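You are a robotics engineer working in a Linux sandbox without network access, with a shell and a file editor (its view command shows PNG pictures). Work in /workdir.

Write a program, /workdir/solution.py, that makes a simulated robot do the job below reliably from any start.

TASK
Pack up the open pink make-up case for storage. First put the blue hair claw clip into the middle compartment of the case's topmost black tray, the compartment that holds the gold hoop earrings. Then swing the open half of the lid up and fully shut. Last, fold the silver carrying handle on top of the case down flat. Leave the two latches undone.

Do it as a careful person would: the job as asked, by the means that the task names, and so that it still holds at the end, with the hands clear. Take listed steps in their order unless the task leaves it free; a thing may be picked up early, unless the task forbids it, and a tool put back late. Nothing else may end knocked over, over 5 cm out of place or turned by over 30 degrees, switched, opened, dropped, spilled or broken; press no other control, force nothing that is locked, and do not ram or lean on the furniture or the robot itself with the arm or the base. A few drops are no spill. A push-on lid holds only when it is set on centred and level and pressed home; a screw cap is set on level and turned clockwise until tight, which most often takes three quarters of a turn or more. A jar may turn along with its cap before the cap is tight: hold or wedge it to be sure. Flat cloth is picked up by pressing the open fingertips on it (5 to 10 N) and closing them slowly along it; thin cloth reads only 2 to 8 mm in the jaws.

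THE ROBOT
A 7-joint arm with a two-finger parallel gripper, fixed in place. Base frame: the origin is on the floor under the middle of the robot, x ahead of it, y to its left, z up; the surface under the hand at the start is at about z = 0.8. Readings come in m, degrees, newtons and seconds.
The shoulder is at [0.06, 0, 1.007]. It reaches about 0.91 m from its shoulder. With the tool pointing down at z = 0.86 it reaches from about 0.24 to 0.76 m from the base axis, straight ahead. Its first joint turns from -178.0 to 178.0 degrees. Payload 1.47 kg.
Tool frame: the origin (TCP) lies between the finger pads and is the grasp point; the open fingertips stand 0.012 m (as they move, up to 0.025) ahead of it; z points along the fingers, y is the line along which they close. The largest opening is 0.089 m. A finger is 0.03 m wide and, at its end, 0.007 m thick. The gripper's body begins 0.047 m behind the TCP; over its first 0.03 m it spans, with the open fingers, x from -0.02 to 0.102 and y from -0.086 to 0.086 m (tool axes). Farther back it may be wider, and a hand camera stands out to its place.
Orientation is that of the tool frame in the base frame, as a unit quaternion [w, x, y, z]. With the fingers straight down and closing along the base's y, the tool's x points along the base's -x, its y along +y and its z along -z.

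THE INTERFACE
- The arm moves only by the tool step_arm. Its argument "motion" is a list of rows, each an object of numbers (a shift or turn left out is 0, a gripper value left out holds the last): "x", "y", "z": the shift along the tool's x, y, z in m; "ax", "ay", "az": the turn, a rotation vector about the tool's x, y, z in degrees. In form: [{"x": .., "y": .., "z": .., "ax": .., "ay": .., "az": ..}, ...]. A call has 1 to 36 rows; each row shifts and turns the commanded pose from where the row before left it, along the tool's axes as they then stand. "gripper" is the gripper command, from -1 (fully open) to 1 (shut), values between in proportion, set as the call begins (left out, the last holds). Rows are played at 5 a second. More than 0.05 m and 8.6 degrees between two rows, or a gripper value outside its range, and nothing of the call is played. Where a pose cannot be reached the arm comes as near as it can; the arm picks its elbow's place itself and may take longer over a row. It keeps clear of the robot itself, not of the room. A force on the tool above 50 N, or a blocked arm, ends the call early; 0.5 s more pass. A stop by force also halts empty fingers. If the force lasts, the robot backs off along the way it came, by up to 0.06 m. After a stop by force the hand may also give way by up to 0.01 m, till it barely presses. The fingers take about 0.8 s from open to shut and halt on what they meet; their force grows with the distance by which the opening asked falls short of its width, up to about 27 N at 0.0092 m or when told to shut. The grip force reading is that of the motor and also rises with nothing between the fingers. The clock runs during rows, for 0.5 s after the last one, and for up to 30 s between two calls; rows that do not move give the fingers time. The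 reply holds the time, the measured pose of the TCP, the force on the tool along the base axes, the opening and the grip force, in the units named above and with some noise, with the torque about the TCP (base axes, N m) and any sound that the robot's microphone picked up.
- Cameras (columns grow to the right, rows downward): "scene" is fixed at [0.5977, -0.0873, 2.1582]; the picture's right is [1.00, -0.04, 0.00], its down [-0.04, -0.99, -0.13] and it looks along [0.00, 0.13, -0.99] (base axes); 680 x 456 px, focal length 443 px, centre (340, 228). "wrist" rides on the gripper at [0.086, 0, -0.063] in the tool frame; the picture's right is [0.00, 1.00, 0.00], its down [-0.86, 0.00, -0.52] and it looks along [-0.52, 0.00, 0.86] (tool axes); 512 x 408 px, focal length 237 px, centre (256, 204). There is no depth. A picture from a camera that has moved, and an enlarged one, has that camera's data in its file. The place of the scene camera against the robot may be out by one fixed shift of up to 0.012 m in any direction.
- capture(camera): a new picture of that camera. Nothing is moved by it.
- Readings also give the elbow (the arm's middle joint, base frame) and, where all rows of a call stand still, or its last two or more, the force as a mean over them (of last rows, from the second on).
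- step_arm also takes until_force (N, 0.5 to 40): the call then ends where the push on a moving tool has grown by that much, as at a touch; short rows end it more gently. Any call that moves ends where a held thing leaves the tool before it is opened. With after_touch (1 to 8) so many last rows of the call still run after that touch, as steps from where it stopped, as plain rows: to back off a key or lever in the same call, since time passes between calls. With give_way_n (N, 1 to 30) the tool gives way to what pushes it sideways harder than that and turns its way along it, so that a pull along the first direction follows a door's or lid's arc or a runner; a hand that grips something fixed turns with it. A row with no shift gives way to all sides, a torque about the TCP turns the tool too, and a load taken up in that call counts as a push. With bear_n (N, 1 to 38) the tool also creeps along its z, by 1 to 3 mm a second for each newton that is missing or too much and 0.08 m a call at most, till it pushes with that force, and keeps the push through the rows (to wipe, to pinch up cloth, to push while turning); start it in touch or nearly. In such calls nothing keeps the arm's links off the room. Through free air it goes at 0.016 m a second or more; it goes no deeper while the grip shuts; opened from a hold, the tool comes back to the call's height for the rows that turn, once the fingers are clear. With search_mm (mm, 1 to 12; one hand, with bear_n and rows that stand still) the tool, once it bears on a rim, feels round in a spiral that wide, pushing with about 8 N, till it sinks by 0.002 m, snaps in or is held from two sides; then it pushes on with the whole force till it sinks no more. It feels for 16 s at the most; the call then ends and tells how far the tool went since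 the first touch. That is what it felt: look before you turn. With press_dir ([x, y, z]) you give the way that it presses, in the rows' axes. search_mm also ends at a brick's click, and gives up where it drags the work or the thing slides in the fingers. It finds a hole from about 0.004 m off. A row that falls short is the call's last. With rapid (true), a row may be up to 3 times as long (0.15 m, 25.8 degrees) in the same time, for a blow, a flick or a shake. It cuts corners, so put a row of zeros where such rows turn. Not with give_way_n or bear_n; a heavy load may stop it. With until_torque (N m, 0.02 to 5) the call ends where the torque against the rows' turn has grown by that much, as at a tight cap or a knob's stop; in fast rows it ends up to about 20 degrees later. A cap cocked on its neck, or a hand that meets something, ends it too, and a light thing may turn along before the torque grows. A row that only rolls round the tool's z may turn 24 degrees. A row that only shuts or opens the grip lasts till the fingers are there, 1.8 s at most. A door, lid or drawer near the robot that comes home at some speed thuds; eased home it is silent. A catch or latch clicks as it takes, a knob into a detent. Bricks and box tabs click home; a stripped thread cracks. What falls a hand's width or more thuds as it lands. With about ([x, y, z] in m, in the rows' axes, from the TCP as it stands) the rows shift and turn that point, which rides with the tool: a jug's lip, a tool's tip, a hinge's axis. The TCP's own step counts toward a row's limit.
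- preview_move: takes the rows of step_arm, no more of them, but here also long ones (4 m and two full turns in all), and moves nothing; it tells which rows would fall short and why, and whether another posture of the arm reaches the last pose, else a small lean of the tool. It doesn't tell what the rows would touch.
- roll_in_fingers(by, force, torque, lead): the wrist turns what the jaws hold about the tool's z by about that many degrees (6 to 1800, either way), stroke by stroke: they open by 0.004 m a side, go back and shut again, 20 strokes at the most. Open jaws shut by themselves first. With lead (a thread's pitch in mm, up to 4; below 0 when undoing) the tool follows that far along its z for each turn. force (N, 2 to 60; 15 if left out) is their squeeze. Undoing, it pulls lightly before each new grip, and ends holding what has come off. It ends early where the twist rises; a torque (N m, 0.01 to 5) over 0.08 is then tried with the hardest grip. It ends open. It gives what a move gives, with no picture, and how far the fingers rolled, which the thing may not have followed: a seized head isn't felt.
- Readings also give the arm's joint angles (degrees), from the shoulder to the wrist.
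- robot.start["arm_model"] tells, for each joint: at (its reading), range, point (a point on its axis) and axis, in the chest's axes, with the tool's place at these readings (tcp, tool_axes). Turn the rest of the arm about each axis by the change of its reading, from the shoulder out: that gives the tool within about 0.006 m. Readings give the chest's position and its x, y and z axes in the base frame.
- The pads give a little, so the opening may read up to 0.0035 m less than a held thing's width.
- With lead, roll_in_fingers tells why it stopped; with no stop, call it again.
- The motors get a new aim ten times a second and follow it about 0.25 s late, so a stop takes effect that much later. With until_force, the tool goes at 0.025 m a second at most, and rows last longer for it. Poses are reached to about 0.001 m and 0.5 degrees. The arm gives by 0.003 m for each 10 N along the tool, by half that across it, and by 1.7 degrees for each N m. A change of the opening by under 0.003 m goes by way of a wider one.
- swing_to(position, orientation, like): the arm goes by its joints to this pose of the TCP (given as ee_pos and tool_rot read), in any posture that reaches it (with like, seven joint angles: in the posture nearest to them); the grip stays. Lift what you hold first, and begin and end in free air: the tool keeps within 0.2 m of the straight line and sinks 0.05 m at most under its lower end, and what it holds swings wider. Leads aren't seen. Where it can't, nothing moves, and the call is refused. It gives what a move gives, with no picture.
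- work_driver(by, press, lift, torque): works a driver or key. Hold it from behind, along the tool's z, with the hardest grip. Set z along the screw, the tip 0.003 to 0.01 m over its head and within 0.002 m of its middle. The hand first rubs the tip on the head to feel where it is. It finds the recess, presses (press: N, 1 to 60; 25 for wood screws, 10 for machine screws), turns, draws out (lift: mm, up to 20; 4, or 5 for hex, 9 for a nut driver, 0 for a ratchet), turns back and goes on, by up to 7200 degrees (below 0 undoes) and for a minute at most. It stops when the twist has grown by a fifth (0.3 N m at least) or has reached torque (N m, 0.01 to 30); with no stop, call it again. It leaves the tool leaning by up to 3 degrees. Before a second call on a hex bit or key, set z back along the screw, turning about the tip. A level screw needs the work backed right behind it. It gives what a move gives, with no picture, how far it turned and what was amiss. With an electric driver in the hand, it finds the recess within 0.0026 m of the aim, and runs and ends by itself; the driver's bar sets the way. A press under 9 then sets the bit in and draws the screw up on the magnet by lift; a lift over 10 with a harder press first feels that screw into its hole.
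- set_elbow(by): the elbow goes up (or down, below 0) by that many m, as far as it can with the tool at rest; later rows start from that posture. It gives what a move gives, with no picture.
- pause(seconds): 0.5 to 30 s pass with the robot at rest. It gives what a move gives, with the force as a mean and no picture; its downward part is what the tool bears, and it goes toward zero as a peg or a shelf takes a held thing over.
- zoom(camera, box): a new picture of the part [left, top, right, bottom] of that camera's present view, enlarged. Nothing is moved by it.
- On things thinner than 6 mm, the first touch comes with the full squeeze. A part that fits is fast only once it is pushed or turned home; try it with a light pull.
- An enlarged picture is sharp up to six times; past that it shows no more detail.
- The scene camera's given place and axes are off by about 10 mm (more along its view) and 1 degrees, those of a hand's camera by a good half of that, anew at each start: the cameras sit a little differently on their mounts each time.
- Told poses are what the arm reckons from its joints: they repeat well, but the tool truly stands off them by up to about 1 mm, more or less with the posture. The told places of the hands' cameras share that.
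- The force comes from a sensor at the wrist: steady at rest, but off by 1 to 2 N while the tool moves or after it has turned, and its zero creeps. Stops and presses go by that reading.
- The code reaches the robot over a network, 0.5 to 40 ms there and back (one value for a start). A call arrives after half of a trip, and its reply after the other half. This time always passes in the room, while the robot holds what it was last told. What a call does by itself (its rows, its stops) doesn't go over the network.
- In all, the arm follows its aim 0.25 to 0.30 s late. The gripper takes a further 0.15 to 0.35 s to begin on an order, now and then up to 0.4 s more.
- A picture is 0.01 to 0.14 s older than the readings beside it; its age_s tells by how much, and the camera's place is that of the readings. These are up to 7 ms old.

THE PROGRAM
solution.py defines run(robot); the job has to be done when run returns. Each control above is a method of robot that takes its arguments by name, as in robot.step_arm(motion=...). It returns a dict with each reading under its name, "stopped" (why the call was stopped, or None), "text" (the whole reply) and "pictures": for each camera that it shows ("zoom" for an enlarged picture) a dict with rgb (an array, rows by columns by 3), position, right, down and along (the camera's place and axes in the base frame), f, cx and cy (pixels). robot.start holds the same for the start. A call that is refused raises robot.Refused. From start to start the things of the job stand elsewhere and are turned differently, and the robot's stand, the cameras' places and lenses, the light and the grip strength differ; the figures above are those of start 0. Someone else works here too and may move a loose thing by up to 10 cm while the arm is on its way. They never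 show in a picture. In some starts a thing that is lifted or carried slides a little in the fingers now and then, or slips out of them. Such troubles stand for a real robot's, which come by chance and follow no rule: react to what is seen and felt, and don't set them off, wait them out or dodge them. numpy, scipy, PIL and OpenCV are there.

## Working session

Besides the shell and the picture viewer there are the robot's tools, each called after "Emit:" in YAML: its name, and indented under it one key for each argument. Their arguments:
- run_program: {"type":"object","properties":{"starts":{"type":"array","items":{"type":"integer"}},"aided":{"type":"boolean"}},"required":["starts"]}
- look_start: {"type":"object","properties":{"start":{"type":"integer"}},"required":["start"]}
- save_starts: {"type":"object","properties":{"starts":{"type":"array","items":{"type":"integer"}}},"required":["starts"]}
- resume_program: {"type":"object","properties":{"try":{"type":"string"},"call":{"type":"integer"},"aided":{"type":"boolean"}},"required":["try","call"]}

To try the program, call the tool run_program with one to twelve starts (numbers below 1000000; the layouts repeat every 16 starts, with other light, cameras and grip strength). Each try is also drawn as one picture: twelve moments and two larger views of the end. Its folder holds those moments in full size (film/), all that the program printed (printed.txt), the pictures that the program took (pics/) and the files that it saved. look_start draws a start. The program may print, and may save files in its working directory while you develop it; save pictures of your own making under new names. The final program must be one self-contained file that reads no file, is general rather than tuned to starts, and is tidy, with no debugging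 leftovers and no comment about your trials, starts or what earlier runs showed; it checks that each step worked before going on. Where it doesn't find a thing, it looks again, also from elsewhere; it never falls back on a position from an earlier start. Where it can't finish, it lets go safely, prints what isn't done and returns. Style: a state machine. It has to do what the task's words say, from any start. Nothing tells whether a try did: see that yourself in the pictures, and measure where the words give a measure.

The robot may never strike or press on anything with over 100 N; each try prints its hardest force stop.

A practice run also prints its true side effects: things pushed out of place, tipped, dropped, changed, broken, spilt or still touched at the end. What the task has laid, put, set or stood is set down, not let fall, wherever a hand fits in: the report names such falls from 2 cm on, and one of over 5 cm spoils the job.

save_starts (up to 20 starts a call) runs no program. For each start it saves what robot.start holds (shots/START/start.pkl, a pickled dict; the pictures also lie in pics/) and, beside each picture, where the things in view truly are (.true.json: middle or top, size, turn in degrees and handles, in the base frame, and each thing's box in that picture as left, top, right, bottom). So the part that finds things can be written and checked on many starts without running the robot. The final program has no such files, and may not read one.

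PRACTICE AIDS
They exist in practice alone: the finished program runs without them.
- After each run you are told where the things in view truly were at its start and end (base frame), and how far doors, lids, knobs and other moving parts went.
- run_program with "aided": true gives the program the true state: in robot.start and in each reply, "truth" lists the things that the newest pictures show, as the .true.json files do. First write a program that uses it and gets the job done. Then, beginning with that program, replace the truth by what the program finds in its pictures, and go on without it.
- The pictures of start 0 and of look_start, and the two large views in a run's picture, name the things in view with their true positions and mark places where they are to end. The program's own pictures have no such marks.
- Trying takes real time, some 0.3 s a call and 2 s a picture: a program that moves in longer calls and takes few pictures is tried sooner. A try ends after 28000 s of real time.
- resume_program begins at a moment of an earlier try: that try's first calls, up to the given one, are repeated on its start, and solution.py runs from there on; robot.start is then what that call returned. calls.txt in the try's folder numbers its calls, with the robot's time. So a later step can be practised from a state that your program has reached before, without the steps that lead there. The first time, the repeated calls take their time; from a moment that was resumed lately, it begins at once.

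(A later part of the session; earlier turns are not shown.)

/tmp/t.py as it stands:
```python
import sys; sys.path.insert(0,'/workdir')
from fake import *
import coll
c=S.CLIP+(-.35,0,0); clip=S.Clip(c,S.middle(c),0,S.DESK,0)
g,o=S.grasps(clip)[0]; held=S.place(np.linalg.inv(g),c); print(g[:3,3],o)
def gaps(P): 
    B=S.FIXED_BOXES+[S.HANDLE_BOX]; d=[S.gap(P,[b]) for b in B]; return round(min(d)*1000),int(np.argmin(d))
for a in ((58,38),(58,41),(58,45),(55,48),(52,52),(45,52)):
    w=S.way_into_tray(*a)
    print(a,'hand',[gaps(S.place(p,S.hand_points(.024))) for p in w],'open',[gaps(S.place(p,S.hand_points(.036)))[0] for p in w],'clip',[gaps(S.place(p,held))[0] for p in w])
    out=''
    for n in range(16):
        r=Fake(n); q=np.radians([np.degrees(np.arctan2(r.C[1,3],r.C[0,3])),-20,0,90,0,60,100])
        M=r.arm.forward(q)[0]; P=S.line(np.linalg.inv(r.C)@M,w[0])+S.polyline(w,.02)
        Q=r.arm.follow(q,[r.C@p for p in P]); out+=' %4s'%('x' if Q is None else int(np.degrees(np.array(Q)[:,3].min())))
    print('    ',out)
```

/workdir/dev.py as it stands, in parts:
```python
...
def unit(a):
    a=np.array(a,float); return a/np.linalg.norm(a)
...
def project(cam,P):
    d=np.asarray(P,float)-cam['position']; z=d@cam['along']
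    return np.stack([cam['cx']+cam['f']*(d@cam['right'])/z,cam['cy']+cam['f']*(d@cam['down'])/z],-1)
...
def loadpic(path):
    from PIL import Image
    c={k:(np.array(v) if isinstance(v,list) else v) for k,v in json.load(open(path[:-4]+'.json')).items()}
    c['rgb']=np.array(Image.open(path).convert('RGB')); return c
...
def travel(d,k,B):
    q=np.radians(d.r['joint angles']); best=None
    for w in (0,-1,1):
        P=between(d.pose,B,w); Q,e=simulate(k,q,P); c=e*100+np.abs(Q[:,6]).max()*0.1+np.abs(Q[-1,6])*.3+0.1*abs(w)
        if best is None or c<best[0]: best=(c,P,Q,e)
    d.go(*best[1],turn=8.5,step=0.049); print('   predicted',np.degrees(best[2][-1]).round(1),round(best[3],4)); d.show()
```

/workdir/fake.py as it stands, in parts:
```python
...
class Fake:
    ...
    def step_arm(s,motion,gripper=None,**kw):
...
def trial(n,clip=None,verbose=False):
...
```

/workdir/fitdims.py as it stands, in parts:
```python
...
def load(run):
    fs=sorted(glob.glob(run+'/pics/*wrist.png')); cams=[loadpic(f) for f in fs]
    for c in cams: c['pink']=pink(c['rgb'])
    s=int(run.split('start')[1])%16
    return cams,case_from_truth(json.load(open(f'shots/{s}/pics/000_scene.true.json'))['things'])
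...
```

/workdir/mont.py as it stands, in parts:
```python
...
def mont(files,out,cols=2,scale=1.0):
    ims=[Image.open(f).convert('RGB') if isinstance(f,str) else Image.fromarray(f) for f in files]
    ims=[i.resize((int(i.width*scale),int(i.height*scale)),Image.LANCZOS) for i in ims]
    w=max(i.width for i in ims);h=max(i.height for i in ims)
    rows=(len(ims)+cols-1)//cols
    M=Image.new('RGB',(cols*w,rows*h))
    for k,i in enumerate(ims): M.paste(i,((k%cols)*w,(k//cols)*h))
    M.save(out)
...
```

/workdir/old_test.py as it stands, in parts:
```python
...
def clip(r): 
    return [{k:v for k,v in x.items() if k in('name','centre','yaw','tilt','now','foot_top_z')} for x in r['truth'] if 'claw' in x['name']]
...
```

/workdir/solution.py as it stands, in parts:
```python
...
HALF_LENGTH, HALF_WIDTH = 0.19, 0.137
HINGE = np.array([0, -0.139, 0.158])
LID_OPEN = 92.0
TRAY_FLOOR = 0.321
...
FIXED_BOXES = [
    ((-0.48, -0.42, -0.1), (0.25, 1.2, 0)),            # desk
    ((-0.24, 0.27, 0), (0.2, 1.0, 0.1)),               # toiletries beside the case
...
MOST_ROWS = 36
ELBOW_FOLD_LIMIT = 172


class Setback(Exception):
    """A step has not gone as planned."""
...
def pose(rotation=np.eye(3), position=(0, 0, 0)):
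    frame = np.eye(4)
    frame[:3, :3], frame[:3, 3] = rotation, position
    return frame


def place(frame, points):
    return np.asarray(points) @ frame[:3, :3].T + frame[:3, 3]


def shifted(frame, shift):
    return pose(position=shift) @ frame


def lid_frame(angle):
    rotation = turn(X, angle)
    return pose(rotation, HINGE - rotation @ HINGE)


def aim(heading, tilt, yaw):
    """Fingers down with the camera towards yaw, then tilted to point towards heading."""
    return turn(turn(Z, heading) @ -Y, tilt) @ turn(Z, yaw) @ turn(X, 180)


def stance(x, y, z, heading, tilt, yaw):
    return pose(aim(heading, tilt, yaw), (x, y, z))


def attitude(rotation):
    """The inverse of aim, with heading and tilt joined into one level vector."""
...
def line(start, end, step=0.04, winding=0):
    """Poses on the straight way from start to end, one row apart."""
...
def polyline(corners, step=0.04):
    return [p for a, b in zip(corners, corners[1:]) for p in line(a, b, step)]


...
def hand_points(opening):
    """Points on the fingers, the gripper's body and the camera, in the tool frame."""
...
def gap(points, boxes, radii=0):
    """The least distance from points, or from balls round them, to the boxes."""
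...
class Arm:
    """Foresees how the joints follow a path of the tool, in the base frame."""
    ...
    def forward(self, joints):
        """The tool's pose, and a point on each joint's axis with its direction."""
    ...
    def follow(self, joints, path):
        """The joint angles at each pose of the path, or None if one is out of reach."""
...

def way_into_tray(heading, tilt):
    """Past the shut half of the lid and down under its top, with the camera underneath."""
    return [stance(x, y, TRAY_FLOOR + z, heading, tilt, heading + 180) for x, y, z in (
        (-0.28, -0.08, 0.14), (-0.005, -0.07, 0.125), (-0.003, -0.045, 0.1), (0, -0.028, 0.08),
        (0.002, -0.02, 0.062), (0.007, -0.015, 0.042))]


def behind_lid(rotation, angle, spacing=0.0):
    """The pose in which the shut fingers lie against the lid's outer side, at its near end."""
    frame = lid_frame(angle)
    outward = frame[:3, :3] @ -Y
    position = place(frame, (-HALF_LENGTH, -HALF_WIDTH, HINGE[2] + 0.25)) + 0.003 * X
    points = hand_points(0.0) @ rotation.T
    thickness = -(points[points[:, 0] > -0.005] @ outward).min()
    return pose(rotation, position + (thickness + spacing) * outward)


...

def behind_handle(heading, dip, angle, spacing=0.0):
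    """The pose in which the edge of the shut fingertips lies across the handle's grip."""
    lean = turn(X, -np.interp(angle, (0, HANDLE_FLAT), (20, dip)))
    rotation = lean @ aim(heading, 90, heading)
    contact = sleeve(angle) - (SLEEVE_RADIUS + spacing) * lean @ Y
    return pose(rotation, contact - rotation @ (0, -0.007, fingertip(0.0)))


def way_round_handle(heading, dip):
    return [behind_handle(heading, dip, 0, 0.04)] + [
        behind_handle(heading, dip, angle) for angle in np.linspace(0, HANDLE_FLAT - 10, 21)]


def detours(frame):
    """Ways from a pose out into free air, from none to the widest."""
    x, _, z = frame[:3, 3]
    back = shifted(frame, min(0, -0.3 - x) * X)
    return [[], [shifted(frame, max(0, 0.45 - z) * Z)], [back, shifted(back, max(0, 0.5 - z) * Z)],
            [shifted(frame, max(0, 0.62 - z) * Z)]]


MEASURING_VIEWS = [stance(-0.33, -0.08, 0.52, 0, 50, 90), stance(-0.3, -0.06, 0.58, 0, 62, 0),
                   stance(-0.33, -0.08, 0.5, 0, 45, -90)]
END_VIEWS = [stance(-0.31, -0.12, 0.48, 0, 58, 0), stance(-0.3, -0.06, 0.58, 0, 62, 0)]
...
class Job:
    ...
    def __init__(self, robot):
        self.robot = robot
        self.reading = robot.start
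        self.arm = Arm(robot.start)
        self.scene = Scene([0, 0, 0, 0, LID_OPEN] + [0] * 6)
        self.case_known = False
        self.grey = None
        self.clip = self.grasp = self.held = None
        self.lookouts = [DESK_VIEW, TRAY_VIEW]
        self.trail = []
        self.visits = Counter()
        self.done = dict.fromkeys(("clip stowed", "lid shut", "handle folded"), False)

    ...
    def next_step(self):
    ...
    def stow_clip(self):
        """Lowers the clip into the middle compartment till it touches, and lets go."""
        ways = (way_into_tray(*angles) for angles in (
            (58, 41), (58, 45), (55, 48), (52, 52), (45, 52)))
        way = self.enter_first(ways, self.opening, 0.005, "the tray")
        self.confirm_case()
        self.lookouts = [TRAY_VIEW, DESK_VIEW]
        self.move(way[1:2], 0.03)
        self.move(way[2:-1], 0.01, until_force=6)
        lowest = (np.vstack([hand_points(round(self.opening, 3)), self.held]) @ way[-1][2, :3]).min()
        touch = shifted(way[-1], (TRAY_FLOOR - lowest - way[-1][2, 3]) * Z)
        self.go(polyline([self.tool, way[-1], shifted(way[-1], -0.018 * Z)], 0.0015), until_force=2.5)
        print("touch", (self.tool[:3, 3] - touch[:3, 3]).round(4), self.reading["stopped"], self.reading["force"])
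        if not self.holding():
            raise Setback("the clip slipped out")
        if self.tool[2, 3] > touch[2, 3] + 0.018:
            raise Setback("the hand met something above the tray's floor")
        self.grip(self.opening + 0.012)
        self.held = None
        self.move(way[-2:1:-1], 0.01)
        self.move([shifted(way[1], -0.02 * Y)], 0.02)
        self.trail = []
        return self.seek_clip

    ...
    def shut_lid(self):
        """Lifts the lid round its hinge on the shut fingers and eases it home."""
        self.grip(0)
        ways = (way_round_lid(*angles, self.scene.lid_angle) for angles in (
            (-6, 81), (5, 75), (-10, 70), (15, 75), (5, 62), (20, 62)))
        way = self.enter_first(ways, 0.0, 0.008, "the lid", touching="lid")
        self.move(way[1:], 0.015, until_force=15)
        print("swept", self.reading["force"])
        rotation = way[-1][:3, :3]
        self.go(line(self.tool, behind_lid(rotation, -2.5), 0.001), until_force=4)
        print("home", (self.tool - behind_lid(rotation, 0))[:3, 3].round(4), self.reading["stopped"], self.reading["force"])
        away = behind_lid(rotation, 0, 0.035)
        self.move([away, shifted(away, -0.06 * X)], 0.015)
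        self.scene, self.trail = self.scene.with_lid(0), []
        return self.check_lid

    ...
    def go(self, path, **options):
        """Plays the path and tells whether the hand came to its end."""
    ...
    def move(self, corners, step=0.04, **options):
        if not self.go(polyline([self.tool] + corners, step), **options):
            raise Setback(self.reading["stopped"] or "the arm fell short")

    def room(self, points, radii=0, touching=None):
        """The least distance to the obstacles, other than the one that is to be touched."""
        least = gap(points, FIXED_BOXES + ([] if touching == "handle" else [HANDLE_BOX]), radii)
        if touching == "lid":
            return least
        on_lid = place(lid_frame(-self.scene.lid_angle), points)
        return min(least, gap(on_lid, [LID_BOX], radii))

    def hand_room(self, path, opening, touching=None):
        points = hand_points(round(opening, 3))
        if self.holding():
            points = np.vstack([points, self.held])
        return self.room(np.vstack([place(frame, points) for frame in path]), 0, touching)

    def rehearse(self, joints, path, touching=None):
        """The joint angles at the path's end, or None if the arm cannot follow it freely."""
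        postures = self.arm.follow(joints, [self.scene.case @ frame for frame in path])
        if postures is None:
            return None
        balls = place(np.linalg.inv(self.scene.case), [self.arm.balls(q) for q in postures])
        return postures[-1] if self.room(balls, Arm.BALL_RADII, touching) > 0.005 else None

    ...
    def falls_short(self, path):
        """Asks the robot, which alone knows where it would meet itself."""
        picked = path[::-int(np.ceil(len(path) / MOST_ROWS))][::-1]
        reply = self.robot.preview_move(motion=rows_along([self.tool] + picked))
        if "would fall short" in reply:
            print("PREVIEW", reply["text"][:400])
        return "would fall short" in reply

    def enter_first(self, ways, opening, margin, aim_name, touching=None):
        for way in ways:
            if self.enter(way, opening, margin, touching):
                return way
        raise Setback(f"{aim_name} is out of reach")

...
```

```bash
cd /workdir && python3 - <<'E'
s=open('solution.py').read()
a=s.index('def way_into_tray'); b=s.index('def behind_lid')
s=s[:a]+'''def way_into_tray(tilt):
    """Past the shut half of the lid and down under its top, with the camera underneath."""
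    return [stance(x, y, TRAY_FLOOR + z, heading, tilt + more, heading + 180)
            for x, y, z, heading, more in (
                (-0.28, -0.08, 0.14, 50, 8), (-0.01, -0.07, 0.125, 52, 8),
                (-0.005, -0.045, 0.1, 56, 7), (-0.001, -0.028, 0.08, 58, 4),
                (0.002, -0.02, 0.062, 58, 0), (0.006, -0.016, 0.047, 58, 0))]


'''+s[b:]
s=s.replace('''        ways = (way_into_tray(*angles) for angles in (
            (58, 41), (58, 45), (55, 48), (52, 52), (45, 52)))
        way = self.enter_first(ways, self.opening, 0.005, "the tray")''','''        ways = (way_into_tray(tilt) for tilt in (41, 44, 47, 50))
        way = self.enter_first(ways, self.opening, 0.003, "the tray")''')
s=s.replace("shifted(way[-1], -0.018 * Z)], 0.0015)","shifted(way[-1], -0.022 * Z)], 0.0015)")
open('solution.py','w').write(s)
t=open('/tmp/t.py').read().replace("((58,38),(58,41),(58,45),(55,48),(52,52),(45,52))","((41,),(44,),(47,),(50,))")
open('/tmp/t.py','w').write(t)
E
python3 /tmp/t.py; python3 fake.py
```

```text
[-0.358  0.     0.029] 0.05
(41,) hand [(90, 8), (36, 11), (28, 11), (19, 11), (16, 5), (10, 7)] open [91, 33, 25, 16, 16, 10] clip [92, 37, 22, 22, 23, 8]
        62   79   73   78   64   79   61   64   73   93   49   92   73   76   93   79
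(44,) hand [(90, 8), (36, 11), (28, 11), (21, 11), (14, 5), (10, 7)] open [91, 32, 25, 19, 14, 10] clip [91, 38, 23, 23, 23, 8]
        66   82   77   82   68   82   64   68   76   94   54   94   77   80   94   82
(47,) hand [(90, 8), (35, 11), (27, 11), (22, 5), (13, 5), (9, 7)] open [91, 32, 25, 21, 13, 9] clip [91, 38, 24, 24, 23, 8]
        69   85   80   85   71   85   68   71   79   95   58   94   80   83   95   85
(50,) hand [(90, 8), (35, 11), (26, 11), (20, 5), (13, 5), (9, 7)] open [91, 32, 24, 20, 13, 9] clip [91, 39, 24, 25, 23, 8]
        72   88   82   87   74   87   71   74   82   94   62   94   82   86   94   87
0 [ -0.26   0.04 -31.  ] ++++-------+-+++++++++ ['The case is packed.'] T 133 cpu 1.1 J4 55.0 162.0 max [100.  62. 129. 162.  70. 139. 138.]
1 [ -0.31  -0.24 128.  ] ++++++++-++++++ ['The case is packed.'] T 132 cpu 1.4 J4 72.0 169.0 max [ 78.  76.  99. 169.  64. 137. 139.]
2 [ -0.43   0.16 -79.  ] ++++++++++++++ ['The case is packed.'] T 133 cpu 1.0 J4 61.0 171.0 max [111. 113. 114. 171. 156. 138. 153.]
3 [ -0.3    0.23 140.  ] ++++++++---++++++ ['The case is packed.'] T 133 cpu 2.4 J4 64.0 170.0 max [ 72.  76. 100. 170.  61. 134. 141.]
4 [ -0.3    0.11 -84.  ] ++++++++++++++ ['The case is packed.'] T 133 cpu 0.9 J4 66.0 158.0 max [ 81.  78. 120. 158.  83. 133. 147.]
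5 [ -0.37  -0.15 149.  ] ++++++++-++++++ ['The case is packed.'] T 133 cpu 1.5 J4 71.0 173.0 max [100.  74. 106. 173.  57. 139. 138.]
6 [ -0.33   0.08 -42.  ] ++++++++++++++ ['The case is packed.'] T 132 cpu 0.9 J4 61.0 172.0 max [ 78.  75. 111. 172.  67. 137. 140.]
7 [  -0.34   -0.12 -122.  ] ++++++++++++++ ['The case is packed.'] T 133 cpu 0.9 J4 61.0 164.0 max [ 53.  85. 105. 164.  84. 133. 152.]
8 [  -0.44   -0.03 -129.  ] ++++-------+-+++++++++ ['The case is packed.'] T 137 cpu 1.8 J4 67.0 167.0 max [ 98. 110. 112. 167. 147. 131. 168.]
9 [  -0.26   -0.07 -163.  ] ++++------------------++++-++++++ ['The case is packed.'] T 134 cpu 1.4 J4 71.0 172.0 max [100.  87. 109. 172.  50. 139. 144.]
10 [ -0.33   0.17 -13.  ] ++++++++++++++ ['The case is packed.'] T 134 cpu 0.8 J4 48.0 164.0 max [ 53.  70. 115. 164.  83. 132. 150.]
11 [ -0.35   0.19 115.  ] ++++++++------+------+------+------+------+------+------+--- ['shut_lid: the lid is out of reach', 'shut_lid: the lid is out of reach', 'shut_lid: the lid is out of reach', 'shut_lid: the lid is out of reach'] T 87 cpu 17.4 J4 72.0 140.0 max [ 72.  75.  76. 140.  43. 134. 148.]
12 [-0.44 -0.02  6.  ] ++++++++-++++++ ['The case is packed.'] T 134 cpu 1.0 J4 61.0 169.0 max [110. 113. 113. 169. 121. 142. 159.]
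13 [-0.35 -0.21 37.  ] ++++++++------+------+------+------+------+------+------+--- ['shut_lid: the lid is out of reach', 'shut_lid: the lid is out of reach', 'shut_lid: the lid is out of reach', 'shut_lid: the lid is out of reach'] T 88 cpu 17.4 J4 72.0 165.0 max [ 81.  62.  42. 165.  39. 134. 145.]
14 [ -0.31  -0.11 -15.  ] ++++++++-++++++ ['The case is packed.'] T 134 cpu 1.3 J4 71.0 171.0 max [100.  85. 107. 171.  43. 139. 138.]
15 [ -0.35   0.06 114.  ] ++++++++++++++ ['The case is packed.'] T 133 cpu 0.9 J4 71.0 171.0 max [100.  72. 121. 171.  64. 139. 137.]
```

```bash
cd /workdir && python3 - <<'E'
s=open('solution.py').read()
a=s.index('def behind_lid'); b=s.index('def behind_handle')
s=s[:a]+'''def behind_lid(heading, angle, spacing=0.0):
    """The pose in which the shut fingers lie against the lid's outer side, at its near end."""
    heading, tilt = (np.interp(angle, (0, LID_OPEN), ends) for ends in ((12, heading), (70, 85)))
    rotation = aim(heading, tilt, heading)
    frame = lid_frame(angle)
    outward = frame[:3, :3] @ -Y
    position = place(frame, (0.004 - HALF_LENGTH, -HALF_WIDTH, HINGE[2] + 0.255))
    points = hand_points(0.0) @ rotation.T
    thickness = -(points[points[:, 0] > -0.005] @ outward).min()
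    return pose(rotation, position + (thickness + spacing) * outward)


def way_round_lid(heading, start):
    ready = behind_lid(heading, start, 0.02)
    angles = np.linspace(start, min(start, 4), max(0, int(start / 3)) + 2)
    return [shifted(ready, -0.06 * X), ready] + [behind_lid(heading, angle) for angle in angles]


'''+s[b:]
a=s.index('        ways = (way_round_lid('); b=s.index('        self.move([away, shifted(away')
s=s[:a]+'''        ways = (way_round_lid(heading, self.scene.lid_angle) for heading in (30, 38, 20, 5))
        way = self.enter_first(ways, 0.0, 0.008, "the lid", touching="lid")
        self.move(way[1:], 0.015, until_force=15)
        print("swept", self.reading["force"])
        shut = behind_lid(0, 0)
        self.go(line(self.tool, shifted(shut, 0.012 * Y), 0.001), until_force=4)
        print("home", (self.tool - shut)[:3, 3].round(4), self.reading["stopped"], self.reading["force"])
        away = shifted(shut, -0.035 * Y)
'''+s[b:]
s=s.replace("((-0.48, -0.42, -0.1), (0.25, 1.2, 0)),            # desk","((-0.48, -1.2, -0.1), (0.25, 1.2, 0)),             # desk and what stands beside it")
open('solution.py','w').write(s)
E
cat > /tmp/t.py <<'E'
import sys; sys.path.insert(0,'/workdir')
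from fake import *
P=S.hand_points(0.0); body=P[P[:,2]<-0.018]
for h in (30,38,20,5):
    o=[]
    for a in range(92,-1,-13):
        M=S.behind_lid(h,a); L=S.lid_frame(-a)@M; Q=S.place(L,P); i=np.argmin([S.gap(q[None],[S.LID_BOX]) for q in Q])
        o.append((round(1000*S.gap(S.place(L,body),[S.LID_BOX])),round(1000*S.gap(Q,[S.LID_BOX]),1),round(Q[i,0],3).item(),round(Q[i,2]-.158,3).item()))
    print(h,[tuple(map(float,x)) for x in o])
for a in ((45,70),(45,60),(35,60),(35,50),(25,50)):
    w=S.way_round_handle(*a)+[S.behind_handle(*a,88)]
    print(a,[round(1000*S.gap(S.place(p,P),S.FIXED_BOXES)) for p in w[::2]],round(1000*S.gap(S.place(w[-1],P),S.FIXED_BOXES)))
print(sorted({x['name'] for n in range(16) for c in('scene','wrist') for x in json.load(open(f'/workdir/shots/{n}/pics/000_{c}.true.json'))['things']}))
E
python3 /tmp/t.py; python3 fake.py
```

```text
30 [(6.0, 0.0, -0.189, 0.277), (10.0, 0.0, -0.184, 0.249), (15.0, -0.0, -0.165, 0.243), (18.0, 0.0, -0.164, 0.248), (17.0, -0.0, -0.163, 0.252), (16.0, -0.0, -0.162, 0.255), (15.0, 0.0, -0.172, 0.254), (14.0, -0.0, -0.171, 0.257)]
38 [(4.0, 0.0, -0.186, 0.277), (7.0, 0.0, -0.185, 0.249), (14.0, 0.0, -0.167, 0.242), (19.0, 0.0, -0.165, 0.246), (18.0, 0.0, -0.164, 0.251), (17.0, 0.0, -0.162, 0.255), (16.0, 0.0, -0.172, 0.254), (14.0, -0.0, -0.171, 0.257)]
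20 [(9.0, 0.0, -0.188, 0.263), (12.0, 0.0, -0.182, 0.249), (16.0, 0.0, -0.182, 0.253), (17.0, 0.0, -0.162, 0.249), (16.0, -0.0, -0.162, 0.253), (16.0, 0.0, -0.172, 0.251), (15.0, 0.0, -0.171, 0.254), (14.0, -0.0, -0.171, 0.257)]
5 [(13.0, 0.0, -0.19, 0.262), (15.0, 0.4, -0.19, 0.252), (15.0, -0.0, -0.19, 0.255), (15.0, 0.0, -0.19, 0.259), (15.0, -0.0, -0.189, 0.263), (15.0, 0.0, -0.17, 0.251), (14.0, 0.0, -0.171, 0.254), (14.0, 0.0, -0.171, 0.257)]
(45, 70) [76, 43, 39, 36, 34, 32, 30, 28, 24, 20, 16, 8] 8
(45, 60) [76, 43, 39, 35, 32, 29, 27, 24, 20, 15, 10, 3] 3
(35, 60) [62, 28, 23, 20, 17, 14, 11, 8, 3, 0, -4, -9] -9
(35, 50) [62, 28, 22, 19, 15, 11, 7, 4, 0, -5, -9, -18] -18
(25, 50) [47, 12, 8, 4, 2, -1, -3, -8, -12, -14, -17, -18] -18
['blotting sheet box', 'blusher compact lid', 'earring card', 'eyeshadow palette', 'eyeshadow palette lid', 'hair claw clip', 'hair claw jaw', 'hoop earring', 'lift-out tray', 'lift-out tray jewellery compartment', 'make-up case handle', 'make-up case handle lid', 'make-up case left latch', 'make-up case lower plain-side tray', 'make-up case plain lid', 'make-up case upper handle-side tray', 'make-up case upper plain-side tray', 'mascara', 'nail gem box']
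0 [ -0.26   0.04 -31.  ] ++++-------+-+++----+----+----+----+----+----+----+----+ ['shut_lid: the lid is out of reach', 'shut_lid: the lid is out of reach', 'shut_lid: the lid is out of reach', 'shut_lid: the lid is out of reach'] T 88 cpu 8.7 J4 65.0 143.0 max [100.  57.  59. 143.  70. 139. 138.]
1 [ -0.31  -0.24 128.  ] ++++++++++++++ ['The case is packed.'] T 132 cpu 0.9 J4 72.0 171.0 max [ 78.  90. 102. 171.  63. 137. 139.]
2 [ -0.43   0.16 -79.  ] ++++++++----+----+----+----+----+----+----+----+ ['shut_lid: the lid is out of reach', 'shut_lid: the lid is out of reach', 'shut_lid: the lid is out of reach', 'shut_lid: the lid is out of reach'] T 88 cpu 15.8 J4 72.0 146.0 max [ 92.  63. 114. 146.  56. 138. 153.]
3 [ -0.3    0.23 140.  ] ++++++++++++++ ['The case is packed.'] T 134 cpu 1.3 J4 64.0 159.0 max [ 72.  93. 105. 159.  61. 134. 141.]
4 [ -0.3    0.11 -84.  ] ++++++++++++++ ['The case is packed.'] T 136 cpu 1.4 J4 66.0 151.0 max [ 81. 113. 116. 151.  53. 133. 147.]
5 [ -0.37  -0.15 149.  ] ++++++++++++++ ['The case is packed.'] T 133 cpu 0.9 J4 71.0 173.0 max [100.  99. 104. 173.  48. 139. 138.]
6 [ -0.33   0.08 -42.  ] ++++++++++++++ ['The case is packed.'] T 132 cpu 0.8 J4 61.0 160.0 max [ 78.  92. 100. 160.  77. 137. 140.]
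7 [  -0.34   -0.12 -122.  ] ++++++++++++++ ['The case is packed.'] T 134 cpu 0.8 J4 61.0 160.0 max [ 76.  96. 167. 160.  71. 133. 152.]
8 [  -0.44   -0.03 -129.  ] ++++-------+-+++----+----+----+----+----+----+----+----+ ['shut_lid: the lid is out of reach', 'shut_lid: the lid is out of reach', 'shut_lid: the lid is out of reach', 'shut_lid: the lid is out of reach'] T 93 cpu 11.4 J4 74.0 158.0 max [ 84.  67. 112. 158.  55. 131. 168.]
9 [  -0.26   -0.07 -163.  ] ++++------------------++++-++++++ ['The case is packed.'] T 134 cpu 1.1 J4 71.0 172.0 max [100. 110. 102. 172.  42. 139. 144.]
10 [ -0.33   0.17 -13.  ] ++++++++++++++ ['The case is packed.'] T 134 cpu 0.9 J4 48.0 153.0 max [112. 102. 160. 153.  75. 132. 150.]
11 [ -0.35   0.19 115.  ] ++++++++++++++ ['The case is packed.'] T 133 cpu 0.9 J4 72.0 163.0 max [ 72.  93. 106. 163.  44. 134. 148.]
12 [-0.44 -0.02  6.  ] ++++++++----+----+----+----+----+----+----+----+ ['shut_lid: the lid is out of reach', 'shut_lid: the lid is out of reach', 'shut_lid: the lid is out of reach', 'shut_lid: the lid is out of reach'] T 90 cpu 18.9 J4 70.0 169.0 max [ 90.  69. 106. 169.  66. 142. 159.]
13 [-0.35 -0.21 37.  ] ++++++++++++++ ['The case is packed.'] T 135 cpu 0.9 J4 53.0 165.0 max [ 81.  92. 109. 165.  59. 134. 145.]
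14 [ -0.31  -0.11 -15.  ] ++++++++++++++ ['The case is packed.'] T 135 cpu 0.9 J4 71.0 170.0 max [100. 107. 105. 170.  43. 139. 138.]
15 [ -0.35   0.06 114.  ] ++++++++++++++ ['The case is packed.'] T 132 cpu 0.9 J4 71.0 169.0 max [152. 105. 163. 169.  66. 139. 137.]
```

```bash
cd /workdir && cat > /tmp/t.py <<'E'
import sys; sys.path.insert(0,'/workdir')
from fake import *
import fake
class J2(fake.Job):
    def measure(s):
        for i,v in enumerate(S.MEASURING_VIEWS):
            s.travel(v)
            if i==1 and CANON:
                r=s.robot; M=r.arm.forward(r.q)[0]; k=dev.Kin(r.start); W=M[:3,3]-.25*M[:3,2]
                q0=r.q; r.q,e=k.ik(M,np.radians([np.degrees(np.arctan2(W[1],W[0]-.06)),-40,0,110,0,60,0]),pref=0.)
                dev_=max(np.linalg.norm(r.arm.forward(q0+(r.q-q0)*t)[0][:3,3]-M[:3,3]) for t in np.linspace(0,1,11))
                s.reading=r.step_arm([{}]); s.log.append(f'({dev_:.2f})')
        s.case_known=True; return s.next_step()
    def shut_lid(s):
        n=len(s.robot.Q); q=s.reading['joint angles'].round(); out=super().shut_lid(); Q=np.degrees(s.robot.Q[n:])
        E=np.array([s.arm.forward(np.radians(x))[1][3] for x in Q])
        print('before',q,'lo',Q.min(0).round(),'hi',Q.max(0).round(),'elbow z',E[:,2].min().round(2),file=sys.stderr); return out
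fake.Job=J2
for CANON in (1,):
    for n in range(16): fake.trial(n); sys.stdout.flush()
E
python3 /tmp/t.py 2>&1
```

```text
before [  6. -57.   4. 137.  -7.  43.  12.] lo [   6.  -99. -102.  134.  -23.    1.  -83.] hi [ 55. -38.   4. 165.  -4.  43.  12.] elbow z 0.95
0 [ -0.26   0.04 -31.  ] ++(0.00)++-------+-+++++++++ ['The case is packed.'] T 133 cpu 1.0 J4 53.0 165.0 max [100.  99. 102. 165.  77. 139. 138.]
before [  3. -67.   6. 139.  -2.  50.   9.] lo [   3.  -96. -103.  139.  -20.    6.  -87.] hi [ 44. -49.   6. 170.  -1.  50.   9.] elbow z 0.96
1 [ -0.31  -0.24 128.  ] ++(0.00)++++++++++++ ['The case is packed.'] T 133 cpu 0.9 J4 72.0 170.0 max [ 78.  96. 103. 170.  57. 137. 139.]
before [-37. -62.   5. 138.  -8.  48.  15.] lo [ -37. -100. -104.  138.  -27.    3.  -82.] hi [  2. -45.   5. 169.  -8.  48.  15.] elbow z 0.95
2 [ -0.43   0.16 -79.  ] ++(0.01)++++++++++++ ['The case is packed.'] T 134 cpu 0.9 J4 64.0 169.0 max [ 81. 100. 161. 169.  69. 138. 142.]
3 [ -0.3    0.23 140.  ] ++(0.00)++++++----+----+----+----+----+----+----+----+ ['shut_lid: the lid is out of reach', 'shut_lid: the lid is out of reach', 'shut_lid: the lid is out of reach', 'shut_lid: the lid is out of reach'] T 88 cpu 12.1 J4 73.0 136.0 max [ 72.  61.  52. 136.  52. 134. 148.]
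before [-89. -59.   5. 134.  43.  61. -45.] lo [ -89.  -59.  -57.  105.   43.   28. -145.] hi [-45.  45.   5. 146. 103. 116. -45.] elbow z 1.19
4 [ -0.3    0.11 -84.  ] ++(0.03)++++++++++++ ['The case is packed.'] T 134 cpu 0.8 J4 64.0 150.0 max [ 89.  70.  66. 150. 103. 133. 147.]
5 [ -0.37  -0.15 149.  ] ++(0.00)++-+--------------------------------++ ['stow_clip: the tray is out of reach', 'stow_clip: the tray is out of reach', 'stow_clip: the tray is out of reach', 'stow_clip: the tray is out of reach'] T 58 cpu 2.6 J4 71.0 166.0 max [100.  71.  67. 166.  62. 139. 138.]
before [-13. -58.   7. 137.  16.  44. -12.] lo [ -13.  -83. -101.  126.   12.    5. -108.] hi [ 58. -38.   7. 159.  29.  44. -12.] elbow z 1.03
6 [ -0.33   0.08 -42.  ] ++(0.00)++++++++++++ ['The case is packed.'] T 133 cpu 0.9 J4 62.0 159.0 max [ 78.  83. 101. 159.  72. 137. 140.]
before [-93. -59.   6. 134.  46.  63. -48.] lo [ -93.  -59.  -46.  105.   46.   32. -145.] hi [-58.  42.   6. 145.  99. 112. -48.] elbow z 1.19
7 [  -0.34   -0.12 -122.  ] ++(0.02)++++++++++++ ['The case is packed.'] T 134 cpu 0.8 J4 64.0 160.0 max [ 95.  68.  46. 160.  99. 133. 152.]
before [-55. -65.   5. 139.  12.  48.  -9.] lo [ -55.  -87. -101.  132.    3.    7. -102.] hi [  6. -45.   5. 164.  21.  48.  -9.] elbow z 1.01
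8 [  -0.44   -0.03 -129.  ] ++(0.01)++-------+-+++++++++ ['The case is packed.'] T 138 cpu 1.6 J4 71.0 164.0 max [ 56.  87. 101. 164.  68. 131. 162.]
9 [  -0.26   -0.07 -163.  ] ++(0.00)++--------+--------------------------------++ ['stow_clip: the tray is out of reach', 'stow_clip: the tray is out of reach', 'stow_clip: the tray is out of reach', 'stow_clip: the tray is out of reach'] T 64 cpu 2.3 J4 71.0 171.0 max [100.  85.  77. 171.  92. 139. 138.]
before [-69. -54.   7. 134.  28.  45. -27.] lo [ -69.  -65. -110.  113.   28.   11. -127.] hi [ 24. -33.   7. 150.  57.  45. -27.] elbow z 1.11
10 [ -0.33   0.17 -13.  ] ++(0.01)++++++++++++ ['The case is packed.'] T 135 cpu 0.8 J4 50.0 150.0 max [ 69.  65. 110. 150.  72. 132. 150.]
11 [ -0.35   0.19 115.  ] ++(0.01)++++++----+----+----+----+----+----+----+----+ ['shut_lid: the lid is out of reach', 'shut_lid: the lid is out of reach', 'shut_lid: the lid is out of reach', 'shut_lid: the lid is out of reach'] T 88 cpu 17.1 J4 72.0 142.0 max [ 72.  67.  61. 142.  47. 134. 157.]
before [-45. -63.   8. 138.   1.  47.   7.] lo [ -45.  -94. -103.  138.  -14.    3.  -91.] hi [  3. -44.   8. 170.   6.  47.   7.] elbow z 0.98
12 [-0.44 -0.02  6.  ] ++(0.01)++++++++++++ ['The case is packed.'] T 135 cpu 0.9 J4 65.0 173.0 max [ 90.  94. 103. 173.  66. 142. 134.]
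before [ 35. -55.   7. 132. -34.  58.  47.] lo [  22. -111. -120.  132. -161.   -2.   22.] hi [ 74. -55.   7. 162. -34.  58.  65.] elbow z 0.88
13 [-0.35 -0.21 37.  ] ++(0.01)++++++---++++++ ['SHORT', 'fold_handle: the arm fell short', 'The case is packed.'] T 149 cpu 2.2 J4 57.0 165.0 max [172. 111. 120. 165. 161. 134. 162.]
before [ 13. -74.   5. 140. -11.  59.  17.] lo [  10.  -95. -119.  140.  -57.  -14.  -65.] hi [ 35. -63.   5. 168. -11.  59.  17.] elbow z 0.95
14 [ -0.31  -0.11 -15.  ] ++(0.00)++++++---++++++ ['The case is packed.'] T 135 cpu 1.3 J4 71.0 169.0 max [100.  95. 119. 169.  57. 139. 138.]
before [  6. -66.   5. 139.  -6.  50.  12.] lo [   6.  -99. -104.  139.  -25.    6.  -83.] hi [ 44. -49.   5. 170.  -6.  50.  12.] elbow z 0.95
15 [ -0.35   0.06 114.  ] ++(0.00)++++++++++++ ['The case is packed.'] T 133 cpu 0.9 J4 71.0 170.0 max [100.  99. 104. 170.  50. 139. 137.]
```

```bash
cd /workdir && cat > /tmp/t2.py <<'E'
import sys; sys.path.insert(0,'/workdir')
from dev import *; import cv2, mont
ims=[]
for s in (0,1,5,6,10,13):
    c=loadpic(f'shots/{s}/pics/000_scene.png'); im=np.clip(c['rgb']*1.5,0,255).astype(np.uint8)
    for (x,y),col in (((-0.17,0.15),(255,0,0)),((-0.25,0.15),(0,255,0)),((-0.17,0.25),(0,0,255)),((0.06,0),(255,255,0))):
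        for z in np.arange(0,1.7,.2): cv2.circle(im,tuple(project(c,[x,y,z]).astype(int)),3,col,-1)
    ims.append(im)
mont.mont(ims,'/tmp/m1.png',3,0.8)
E
python3 /tmp/t2.py
```

```text
(no output)
```

View /tmp/m1.png

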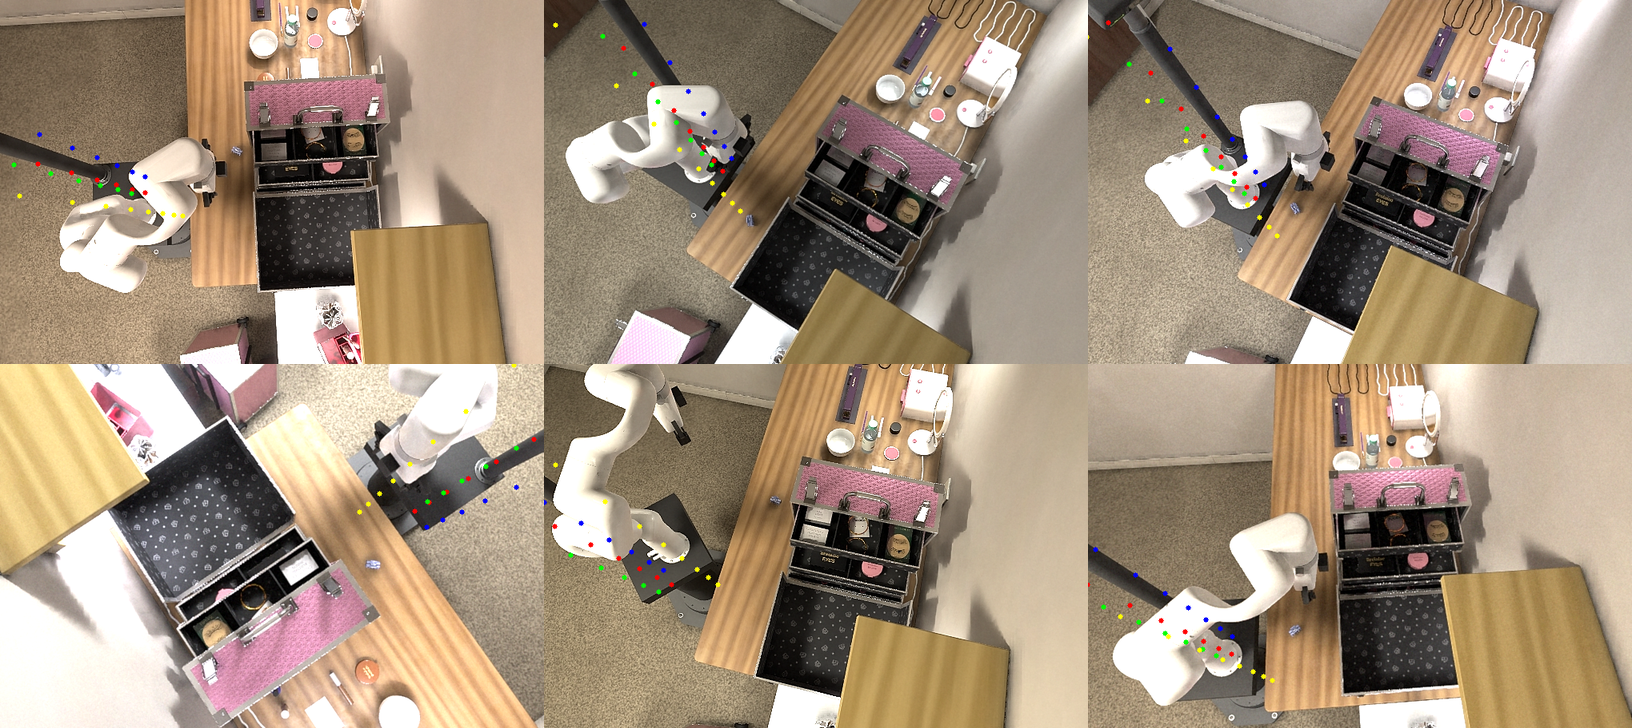

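```bash
cd /workdir && cat > /tmp/t2.py <<'E'
import sys; sys.path.insert(0,'/workdir')
from dev import *; from scipy.optimize import least_squares
cam={s:loadpic(f'shots/{s}/pics/000_scene.png') for s in (0,1,5,6,13)}
foot={0:(105,178),5:(146,146),6:(484,103)}
up=[(0,(0,143)),(0,(60,163)),(1,(71,0)),(1,(122,80)),(5,(47,25)),(5,(100,90)),(13,(0,204)),(13,(60,246)),(6,(544,76))]
F=least_squares(lambda p:np.concatenate([project(cam[s],p)-np.array(v)/.8 for s,v in foot.items()]),[-.15,.15,.8]); print(F.x,F.fun)
def res(d):
    o=[]
    for s,v in up:
        a=project(cam[s],F.x); b=project(cam[s],F.x+np.r_[d,1]*.5); n=unit((b-a)[::-1]*[1,-1]); o.append((np.array(v)/.8-a)@n)
    return o
r=least_squares(res,[0,0]); print(r.x,r.fun)
for t in (.4,.6,.8,1): print(t,project(cam[5],F.x+np.r_[r.x,1]*t)*.8)
E
python3 /tmp/t2.py
```

```text
[-0.0334  0.1343  0.8806] [-10.3637  -6.3058 -13.5084  -4.1387 -16.2966  10.1385]
[-0.2983  0.1374] [ 5.005   3.5676 -7.9609 -2.4143 -3.416  -5.7607  3.2978 15.6728  4.2862]
0.4 [60.829  47.2042]
0.6 [  2.0849 -28.2241]
0.8 [ -84.8115 -139.8004]
1 [-226.4751 -321.6987]
```

```bash
cd /workdir && python3 - <<'E'
s=open('solution.py').read()
a=s.index('    def rehearse(self'); b=s.index('        self.trail = []\n        if not self.go(path + path[-1:]):')
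s=s[:a]+'''    def strain(self, path, touching):
        """How near the joints come to their limits; infinite if the arm cannot go that way."""
        joints = np.radians(self.reading["joint angles"])
        postures = self.arm.follow(joints, [self.scene.case @ frame for frame in path])
        if postures is None:
            return np.inf
        balls = place(np.linalg.inv(self.scene.case), [self.arm.balls(q) for q in postures])
        if self.room(balls, Arm.BALL_RADII, touching) < 0.005:
            return np.inf
        loads = (((np.degrees(postures) - EASY_POSTURE) / EASY_RANGE) ** 6).sum(1)
        return loads[len(loads) // 3:].max() + loads[-1] + len(path) / 200

    def route(self, goal, opening, onward, touching):
        """The easiest free path to the goal from which the arm can go onward, or None."""
        start = self.tool
        wanted = min(0.025, self.hand_room([start, goal], opening) - 0.003)
        best, least = None, np.inf
        for out, back in product(detours(start), detours(goal)):
            out, back = [start] + out, back[::-1] + [goal]
            crossings = [line(out[-1], back[0], winding=winding) for winding in (0, -1, 1)]
            for crossing in sorted(crossings, key=len)[:2]:
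                path = polyline(out) + crossing + polyline(back)
                strain = self.strain(path + onward, touching)
                if strain < least and self.hand_room(path, opening) >= wanted:
                    best, least = path, strain
                if least < 1.5:
                    return best
        return best

    def enter(self, way, opening, margin, touching=None):
        """Goes to the start of the way, if the hand can then follow it with that margin."""
        onward = polyline(way)
        if self.hand_room(way + polyline(way, 0.01), opening, touching) < margin:
            return False
        path = self.route(way[0], max(opening, self.opening), onward, touching)
        if path is None or self.falls_short(path + onward):
            return False
'''+s[b:]
s=s.replace('''ELBOW_FOLD_LIMIT = 172
''','''ELBOW_FOLD_LIMIT = 172
EASY_POSTURE = np.array([0, 0, 0, 100, 0, 60, 0])
EASY_RANGE = np.array([130, 85, 110, 70, 130, 100, 165])
''')
a=s.index('def detours'); b=s.index('MEASURING_VIEWS = ')
s=s[:a]+'''def detours(frame):
    """Ways from a pose out into free air: none, up, back and up, up with the fingers down."""
    x, y, z = frame[:3, 3]
    back = shifted(frame, min(0, -0.3 - x) * X)
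    upright = stance(min(x, -0.33), y, max(z, 0.3), 0, 15, attitude(frame[:3, :3])[2])
    return [[], [shifted(frame, max(0.05, 0.45 - z) * Z)],
            [back, shifted(back, max(0.05, 0.55 - z) * Z)], [upright]]


'''+s[b:]
open('solution.py','w').write(s)
E
python3 fake.py
```

```text
0 [ -0.26   0.04 -31.  ] ++++-------+-+++++++++ ['The case is packed.'] T 138 cpu 3.0 J4 53.0 153.0 max [114. 101. 158. 153.  81. 139. 138.]
1 [ -0.31  -0.24 128.  ] ++++++++++++++ ['The case is packed.'] T 136 cpu 1.9 J4 72.0 160.0 max [ 78.  79. 100. 160.  66. 137. 139.]
2 [ -0.43   0.16 -79.  ] ++++++++----+----+----+----+----+----+----+----+ ['shut_lid: the lid is out of reach', 'shut_lid: the lid is out of reach', 'shut_lid: the lid is out of reach', 'shut_lid: the lid is out of reach'] T 90 cpu 22.2 J4 72.0 144.0 max [ 89.  65. 105. 144.  56. 138. 164.]
3 [ -0.3    0.23 140.  ] ++++++++++++++ ['The case is packed.'] T 136 cpu 1.8 J4 64.0 158.0 max [ 72.  85. 101. 158.  63. 134. 141.]
4 [ -0.3    0.11 -84.  ] ++++++++++++++ ['The case is packed.'] T 139 cpu 2.1 J4 66.0 151.0 max [ 79. 113. 112. 151.  53. 133. 147.]
5 [ -0.37  -0.15 149.  ] ++++++++++++++ ['The case is packed.'] T 137 cpu 2.3 J4 71.0 172.0 max [100.  94. 103. 172.  61. 139. 138.]
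6 [ -0.33   0.08 -42.  ] ++++++++++++++ ['The case is packed.'] T 136 cpu 1.8 J4 61.0 148.0 max [ 78.  70. 104. 148.  69. 137. 140.]
7 [  -0.34   -0.12 -122.  ] ++++++++++++++ ['The case is packed.'] T 136 cpu 1.8 J4 61.0 160.0 max [ 65.  74. 107. 160.  76. 133. 152.]
8 [  -0.44   -0.03 -129.  ] ++++++++++++++ ['The case is packed.'] T 161 cpu 3.9 J4 47.0 167.0 max [ 69. 113. 165. 167.  77. 131. 162.]
9 [  -0.26   -0.07 -163.  ] ++++--------++++++++++ ['The case is packed.'] T 147 cpu 2.5 J4 71.0 167.0 max [100.  98. 104. 167.  89. 139. 138.]
10 [ -0.33   0.17 -13.  ] ++++++++++++++ ['The case is packed.'] T 137 cpu 1.9 J4 48.0 144.0 max [ 58.  82. 102. 144.  77. 132. 150.]
11 [ -0.35   0.19 115.  ] ++++++++++++++ ['The case is packed.'] T 136 cpu 1.9 J4 72.0 163.0 max [ 72.  86. 103. 163.  56. 134. 148.]
12 [-0.44 -0.02  6.  ] ++++++++----+----+----+----+----+----+----+----+ ['shut_lid: the lid is out of reach', 'shut_lid: the lid is out of reach', 'shut_lid: the lid is out of reach', 'shut_lid: the lid is out of reach'] T 93 cpu 19.6 J4 61.0 169.0 max [ 90.  66.  99. 169.  66. 142. 167.]
13 [-0.35 -0.21 37.  ] ++++++++++++++ ['The case is packed.'] T 138 cpu 2.6 J4 53.0 165.0 max [ 81.  87. 102. 165.  59. 134. 145.]
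14 [ -0.31  -0.11 -15.  ] ++++++++++++++ ['The case is packed.'] T 137 cpu 2.3 J4 71.0 169.0 max [100.  99. 104. 169.  42. 139. 138.]
15 [ -0.35   0.06 114.  ] ++++++++++++++ ['The case is packed.'] T 136 cpu 2.0 J4 71.0 158.0 max [100.  97. 103. 158.  56. 139. 137.]
```

```bash
cd /workdir && for n in 2 12 8 4; do python3 fake.py $n | grep STATE | head -13; done; grep -n "elbow" runs/00[2-5]*/printed.txt | head -20; grep -n "set_elbow\|swing_to" runs/*/calls.txt | head
```

```text
STATE survey 0.0 [77.0, -47.0, -32.0, 98.0, -27.0, 121.0, -141.0]
STATE measure 1.1 [77.0, -35.0, -26.0, 72.0, -23.0, 138.0, -142.0]
STATE seek_clip 14.8 [1.0, -51.0, -4.0, 119.0, -33.0, 78.0, 130.0]
STATE reach_clip 21.0 [30.0, -37.0, -20.0, 111.0, -25.0, 95.0, 54.0]
STATE pick_clip 26.4 [23.0, -9.0, -8.0, 139.0, -2.0, 50.0, 141.0]
STATE stow_clip 34.6 [23.0, -10.0, -8.0, 139.0, -2.0, 50.0, 141.0]
STATE seek_clip 57.6 [71.0, -31.0, -94.0, 79.0, -1.0, 58.0, 138.0]
STATE check_lid 65.4 [51.0, -48.0, -57.0, 100.0, -50.0, 58.0, 13.0]
STATE shut_lid 67.7 [14.0, -65.0, -12.0, 134.0, -55.0, 71.0, 49.0]
STATE check_lid 69.6 [14.0, -65.0, -12.0, 134.0, -55.0, 71.0, 49.0]
STATE shut_lid 70.5 [14.0, -65.0, -12.0, 134.0, -55.0, 71.0, 49.0]
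STATE check_lid 72.4 [14.0, -65.0, -12.0, 134.0, -55.0, 71.0, 49.0]
STATE shut_lid 73.3 [14.0, -65.0, -12.0, 134.0, -55.0, 71.0, 49.0]
STATE survey 0.0 [90.0, -54.0, -32.0, 96.0, -33.0, 128.0, -132.0]
STATE measure 1.1 [90.0, -39.0, -27.0, 70.0, -28.0, 142.0, -134.0]
STATE seek_clip 14.8 [21.0, -52.0, -10.0, 117.0, -44.0, 86.0, 139.0]
STATE reach_clip 21.0 [49.0, -42.0, -28.0, 110.0, -33.0, 101.0, 63.0]
STATE pick_clip 25.2 [43.0, -62.0, -45.0, 162.0, -40.0, 75.0, 69.0]
STATE stow_clip 33.4 [43.0, -62.0, -45.0, 162.0, -40.0, 75.0, 69.0]
STATE seek_clip 60.1 [71.0, -37.0, -88.0, 79.0, -10.0, 58.0, 143.0]
STATE check_lid 67.9 [55.0, -52.0, -55.0, 99.0, -57.0, 62.0, 16.0]
STATE shut_lid 70.2 [21.0, -66.0, -13.0, 133.0, -59.0, 76.0, 52.0]
STATE check_lid 72.1 [21.0, -66.0, -13.0, 133.0, -59.0, 76.0, 52.0]
STATE shut_lid 73.0 [21.0, -66.0, -13.0, 133.0, -59.0, 76.0, 52.0]
STATE check_lid 74.9 [21.0, -66.0, -13.0, 133.0, -59.0, 76.0, 52.0]
STATE shut_lid 75.8 [21.0, -66.0, -13.0, 133.0, -59.0, 76.0, 52.0]
STATE survey 0.0 [-35.0, -32.0, 15.0, 100.0, 8.0, 111.0, 161.0]
STATE measure 1.1 [-35.0, -26.0, 13.0, 74.0, 8.0, 131.0, 162.0]
STATE seek_clip 17.9 [-7.0, -55.0, -6.0, 121.0, -28.0, 75.0, 120.0]
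STATE reach_clip 24.1 [23.0, -42.0, -19.0, 114.0, -24.0, 96.0, 48.0]
STATE pick_clip 34.4 [65.0, -107.0, -54.0, 160.0, -61.0, 118.0, -139.0]
STATE stow_clip 42.6 [65.0, -107.0, -54.0, 160.0, -61.0, 118.0, -139.0]
STATE seek_clip 73.3 [-8.0, 21.0, -66.0, 73.0, 67.0, 85.0, 105.0]
STATE check_lid 81.1 [16.0, -25.0, -51.0, 102.0, -4.0, 46.0, -19.0]
STATE shut_lid 83.4 [-23.0, -65.0, -7.0, 138.0, -25.0, 51.0, 20.0]
STATE check_lid 120.9 [-22.0, -65.0, -32.0, 154.0, -22.0, 18.0, -8.0]
STATE check_handle 122.6 [-32.0, -64.0, -4.0, 139.0, -15.0, 49.0, 13.0]
STATE fold_handle 125.7 [18.0, -31.0, -45.0, 98.0, 8.0, 45.0, -33.0]
STATE check_handle 153.5 [44.0, 15.0, -93.0, 70.0, 30.0, 64.0, -81.0]
STATE survey 0.0 [61.0, -36.0, -24.0, 100.0, -15.0, 113.0, -145.0]
STATE measure 1.1 [61.0, -29.0, -21.0, 73.0, -14.0, 133.0, -147.0]
STATE seek_clip 14.8 [-20.0, -59.0, -14.0, 121.0, -22.0, 72.0, 101.0]
STATE reach_clip 21.0 [9.0, -50.0, -20.0, 117.0, -25.0, 98.0, 33.0]
STATE pick_clip 26.6 [-4.0, -18.0, -17.0, 146.0, -7.0, 51.0, 113.0]
STATE stow_clip 34.8 [-4.0, -18.0, -17.0, 146.0, -7.0, 51.0, 113.0]
STATE seek_clip 57.6 [70.0, -32.0, -109.0, 66.0, 10.0, 73.0, 122.0]
STATE check_lid 65.4 [35.0, -45.0, -62.0, 95.0, -30.0, 57.0, -13.0]
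STATE shut_lid 67.7 [-13.0, -71.0, -22.0, 134.0, -38.0, 57.0, 16.0]
STATE check_lid 105.2 [-13.0, -73.0, -48.0, 144.0, -34.0, 28.0, -12.0]
STATE check_handle 106.9 [-24.0, -67.0, -20.0, 136.0, -26.0, 52.0, 7.0]
STATE fold_handle 110.0 [31.0, -44.0, -55.0, 92.0, -9.0, 54.0, -30.0]
STATE check_handle 133.2 [57.0, -24.0, -74.0, 73.0, -25.0, 64.0, -62.0]
runs/002_start0/printed.txt:13:elbow: [0.148, -0.168, 1.236]
runs/002_start0/printed.txt:17:dict_keys(['stopped', 'text', 'time', 'ee_pos', 'tool_rot', 'force', 'torque', 'gripper_width', 'grasp_force', 'joint angles', 'elbow', "joints allow a turn about the tool's z of", 'chest position', 'chest axes', 'truth', 'pictures']) dict_keys([])
runs/002_start0/printed.txt:26:elbow: [0.1359, -0.093, 1.279]
runs/002_start0/printed.txt:38:elbow: [-0.0472, 0.004, 1.2849]
runs/002_start0/printed.txt:50:elbow: [-0.092, -0.123, 1.2319]
runs/002_start0/calls.txt:6:6 7.3 s swing_to
runs/002_start0/calls.txt:9:9 10.4 s swing_to
runs/004_start0/calls.txt:1:1 3.5 s swing_to
runs/005_start0/calls.txt:1:1 3.5 s swing_to
runs/006_start10/calls.txt:3:3 2.0 s set_elbow
runs/006_start9/calls.txt:3:3 2.9 s set_elbow
```

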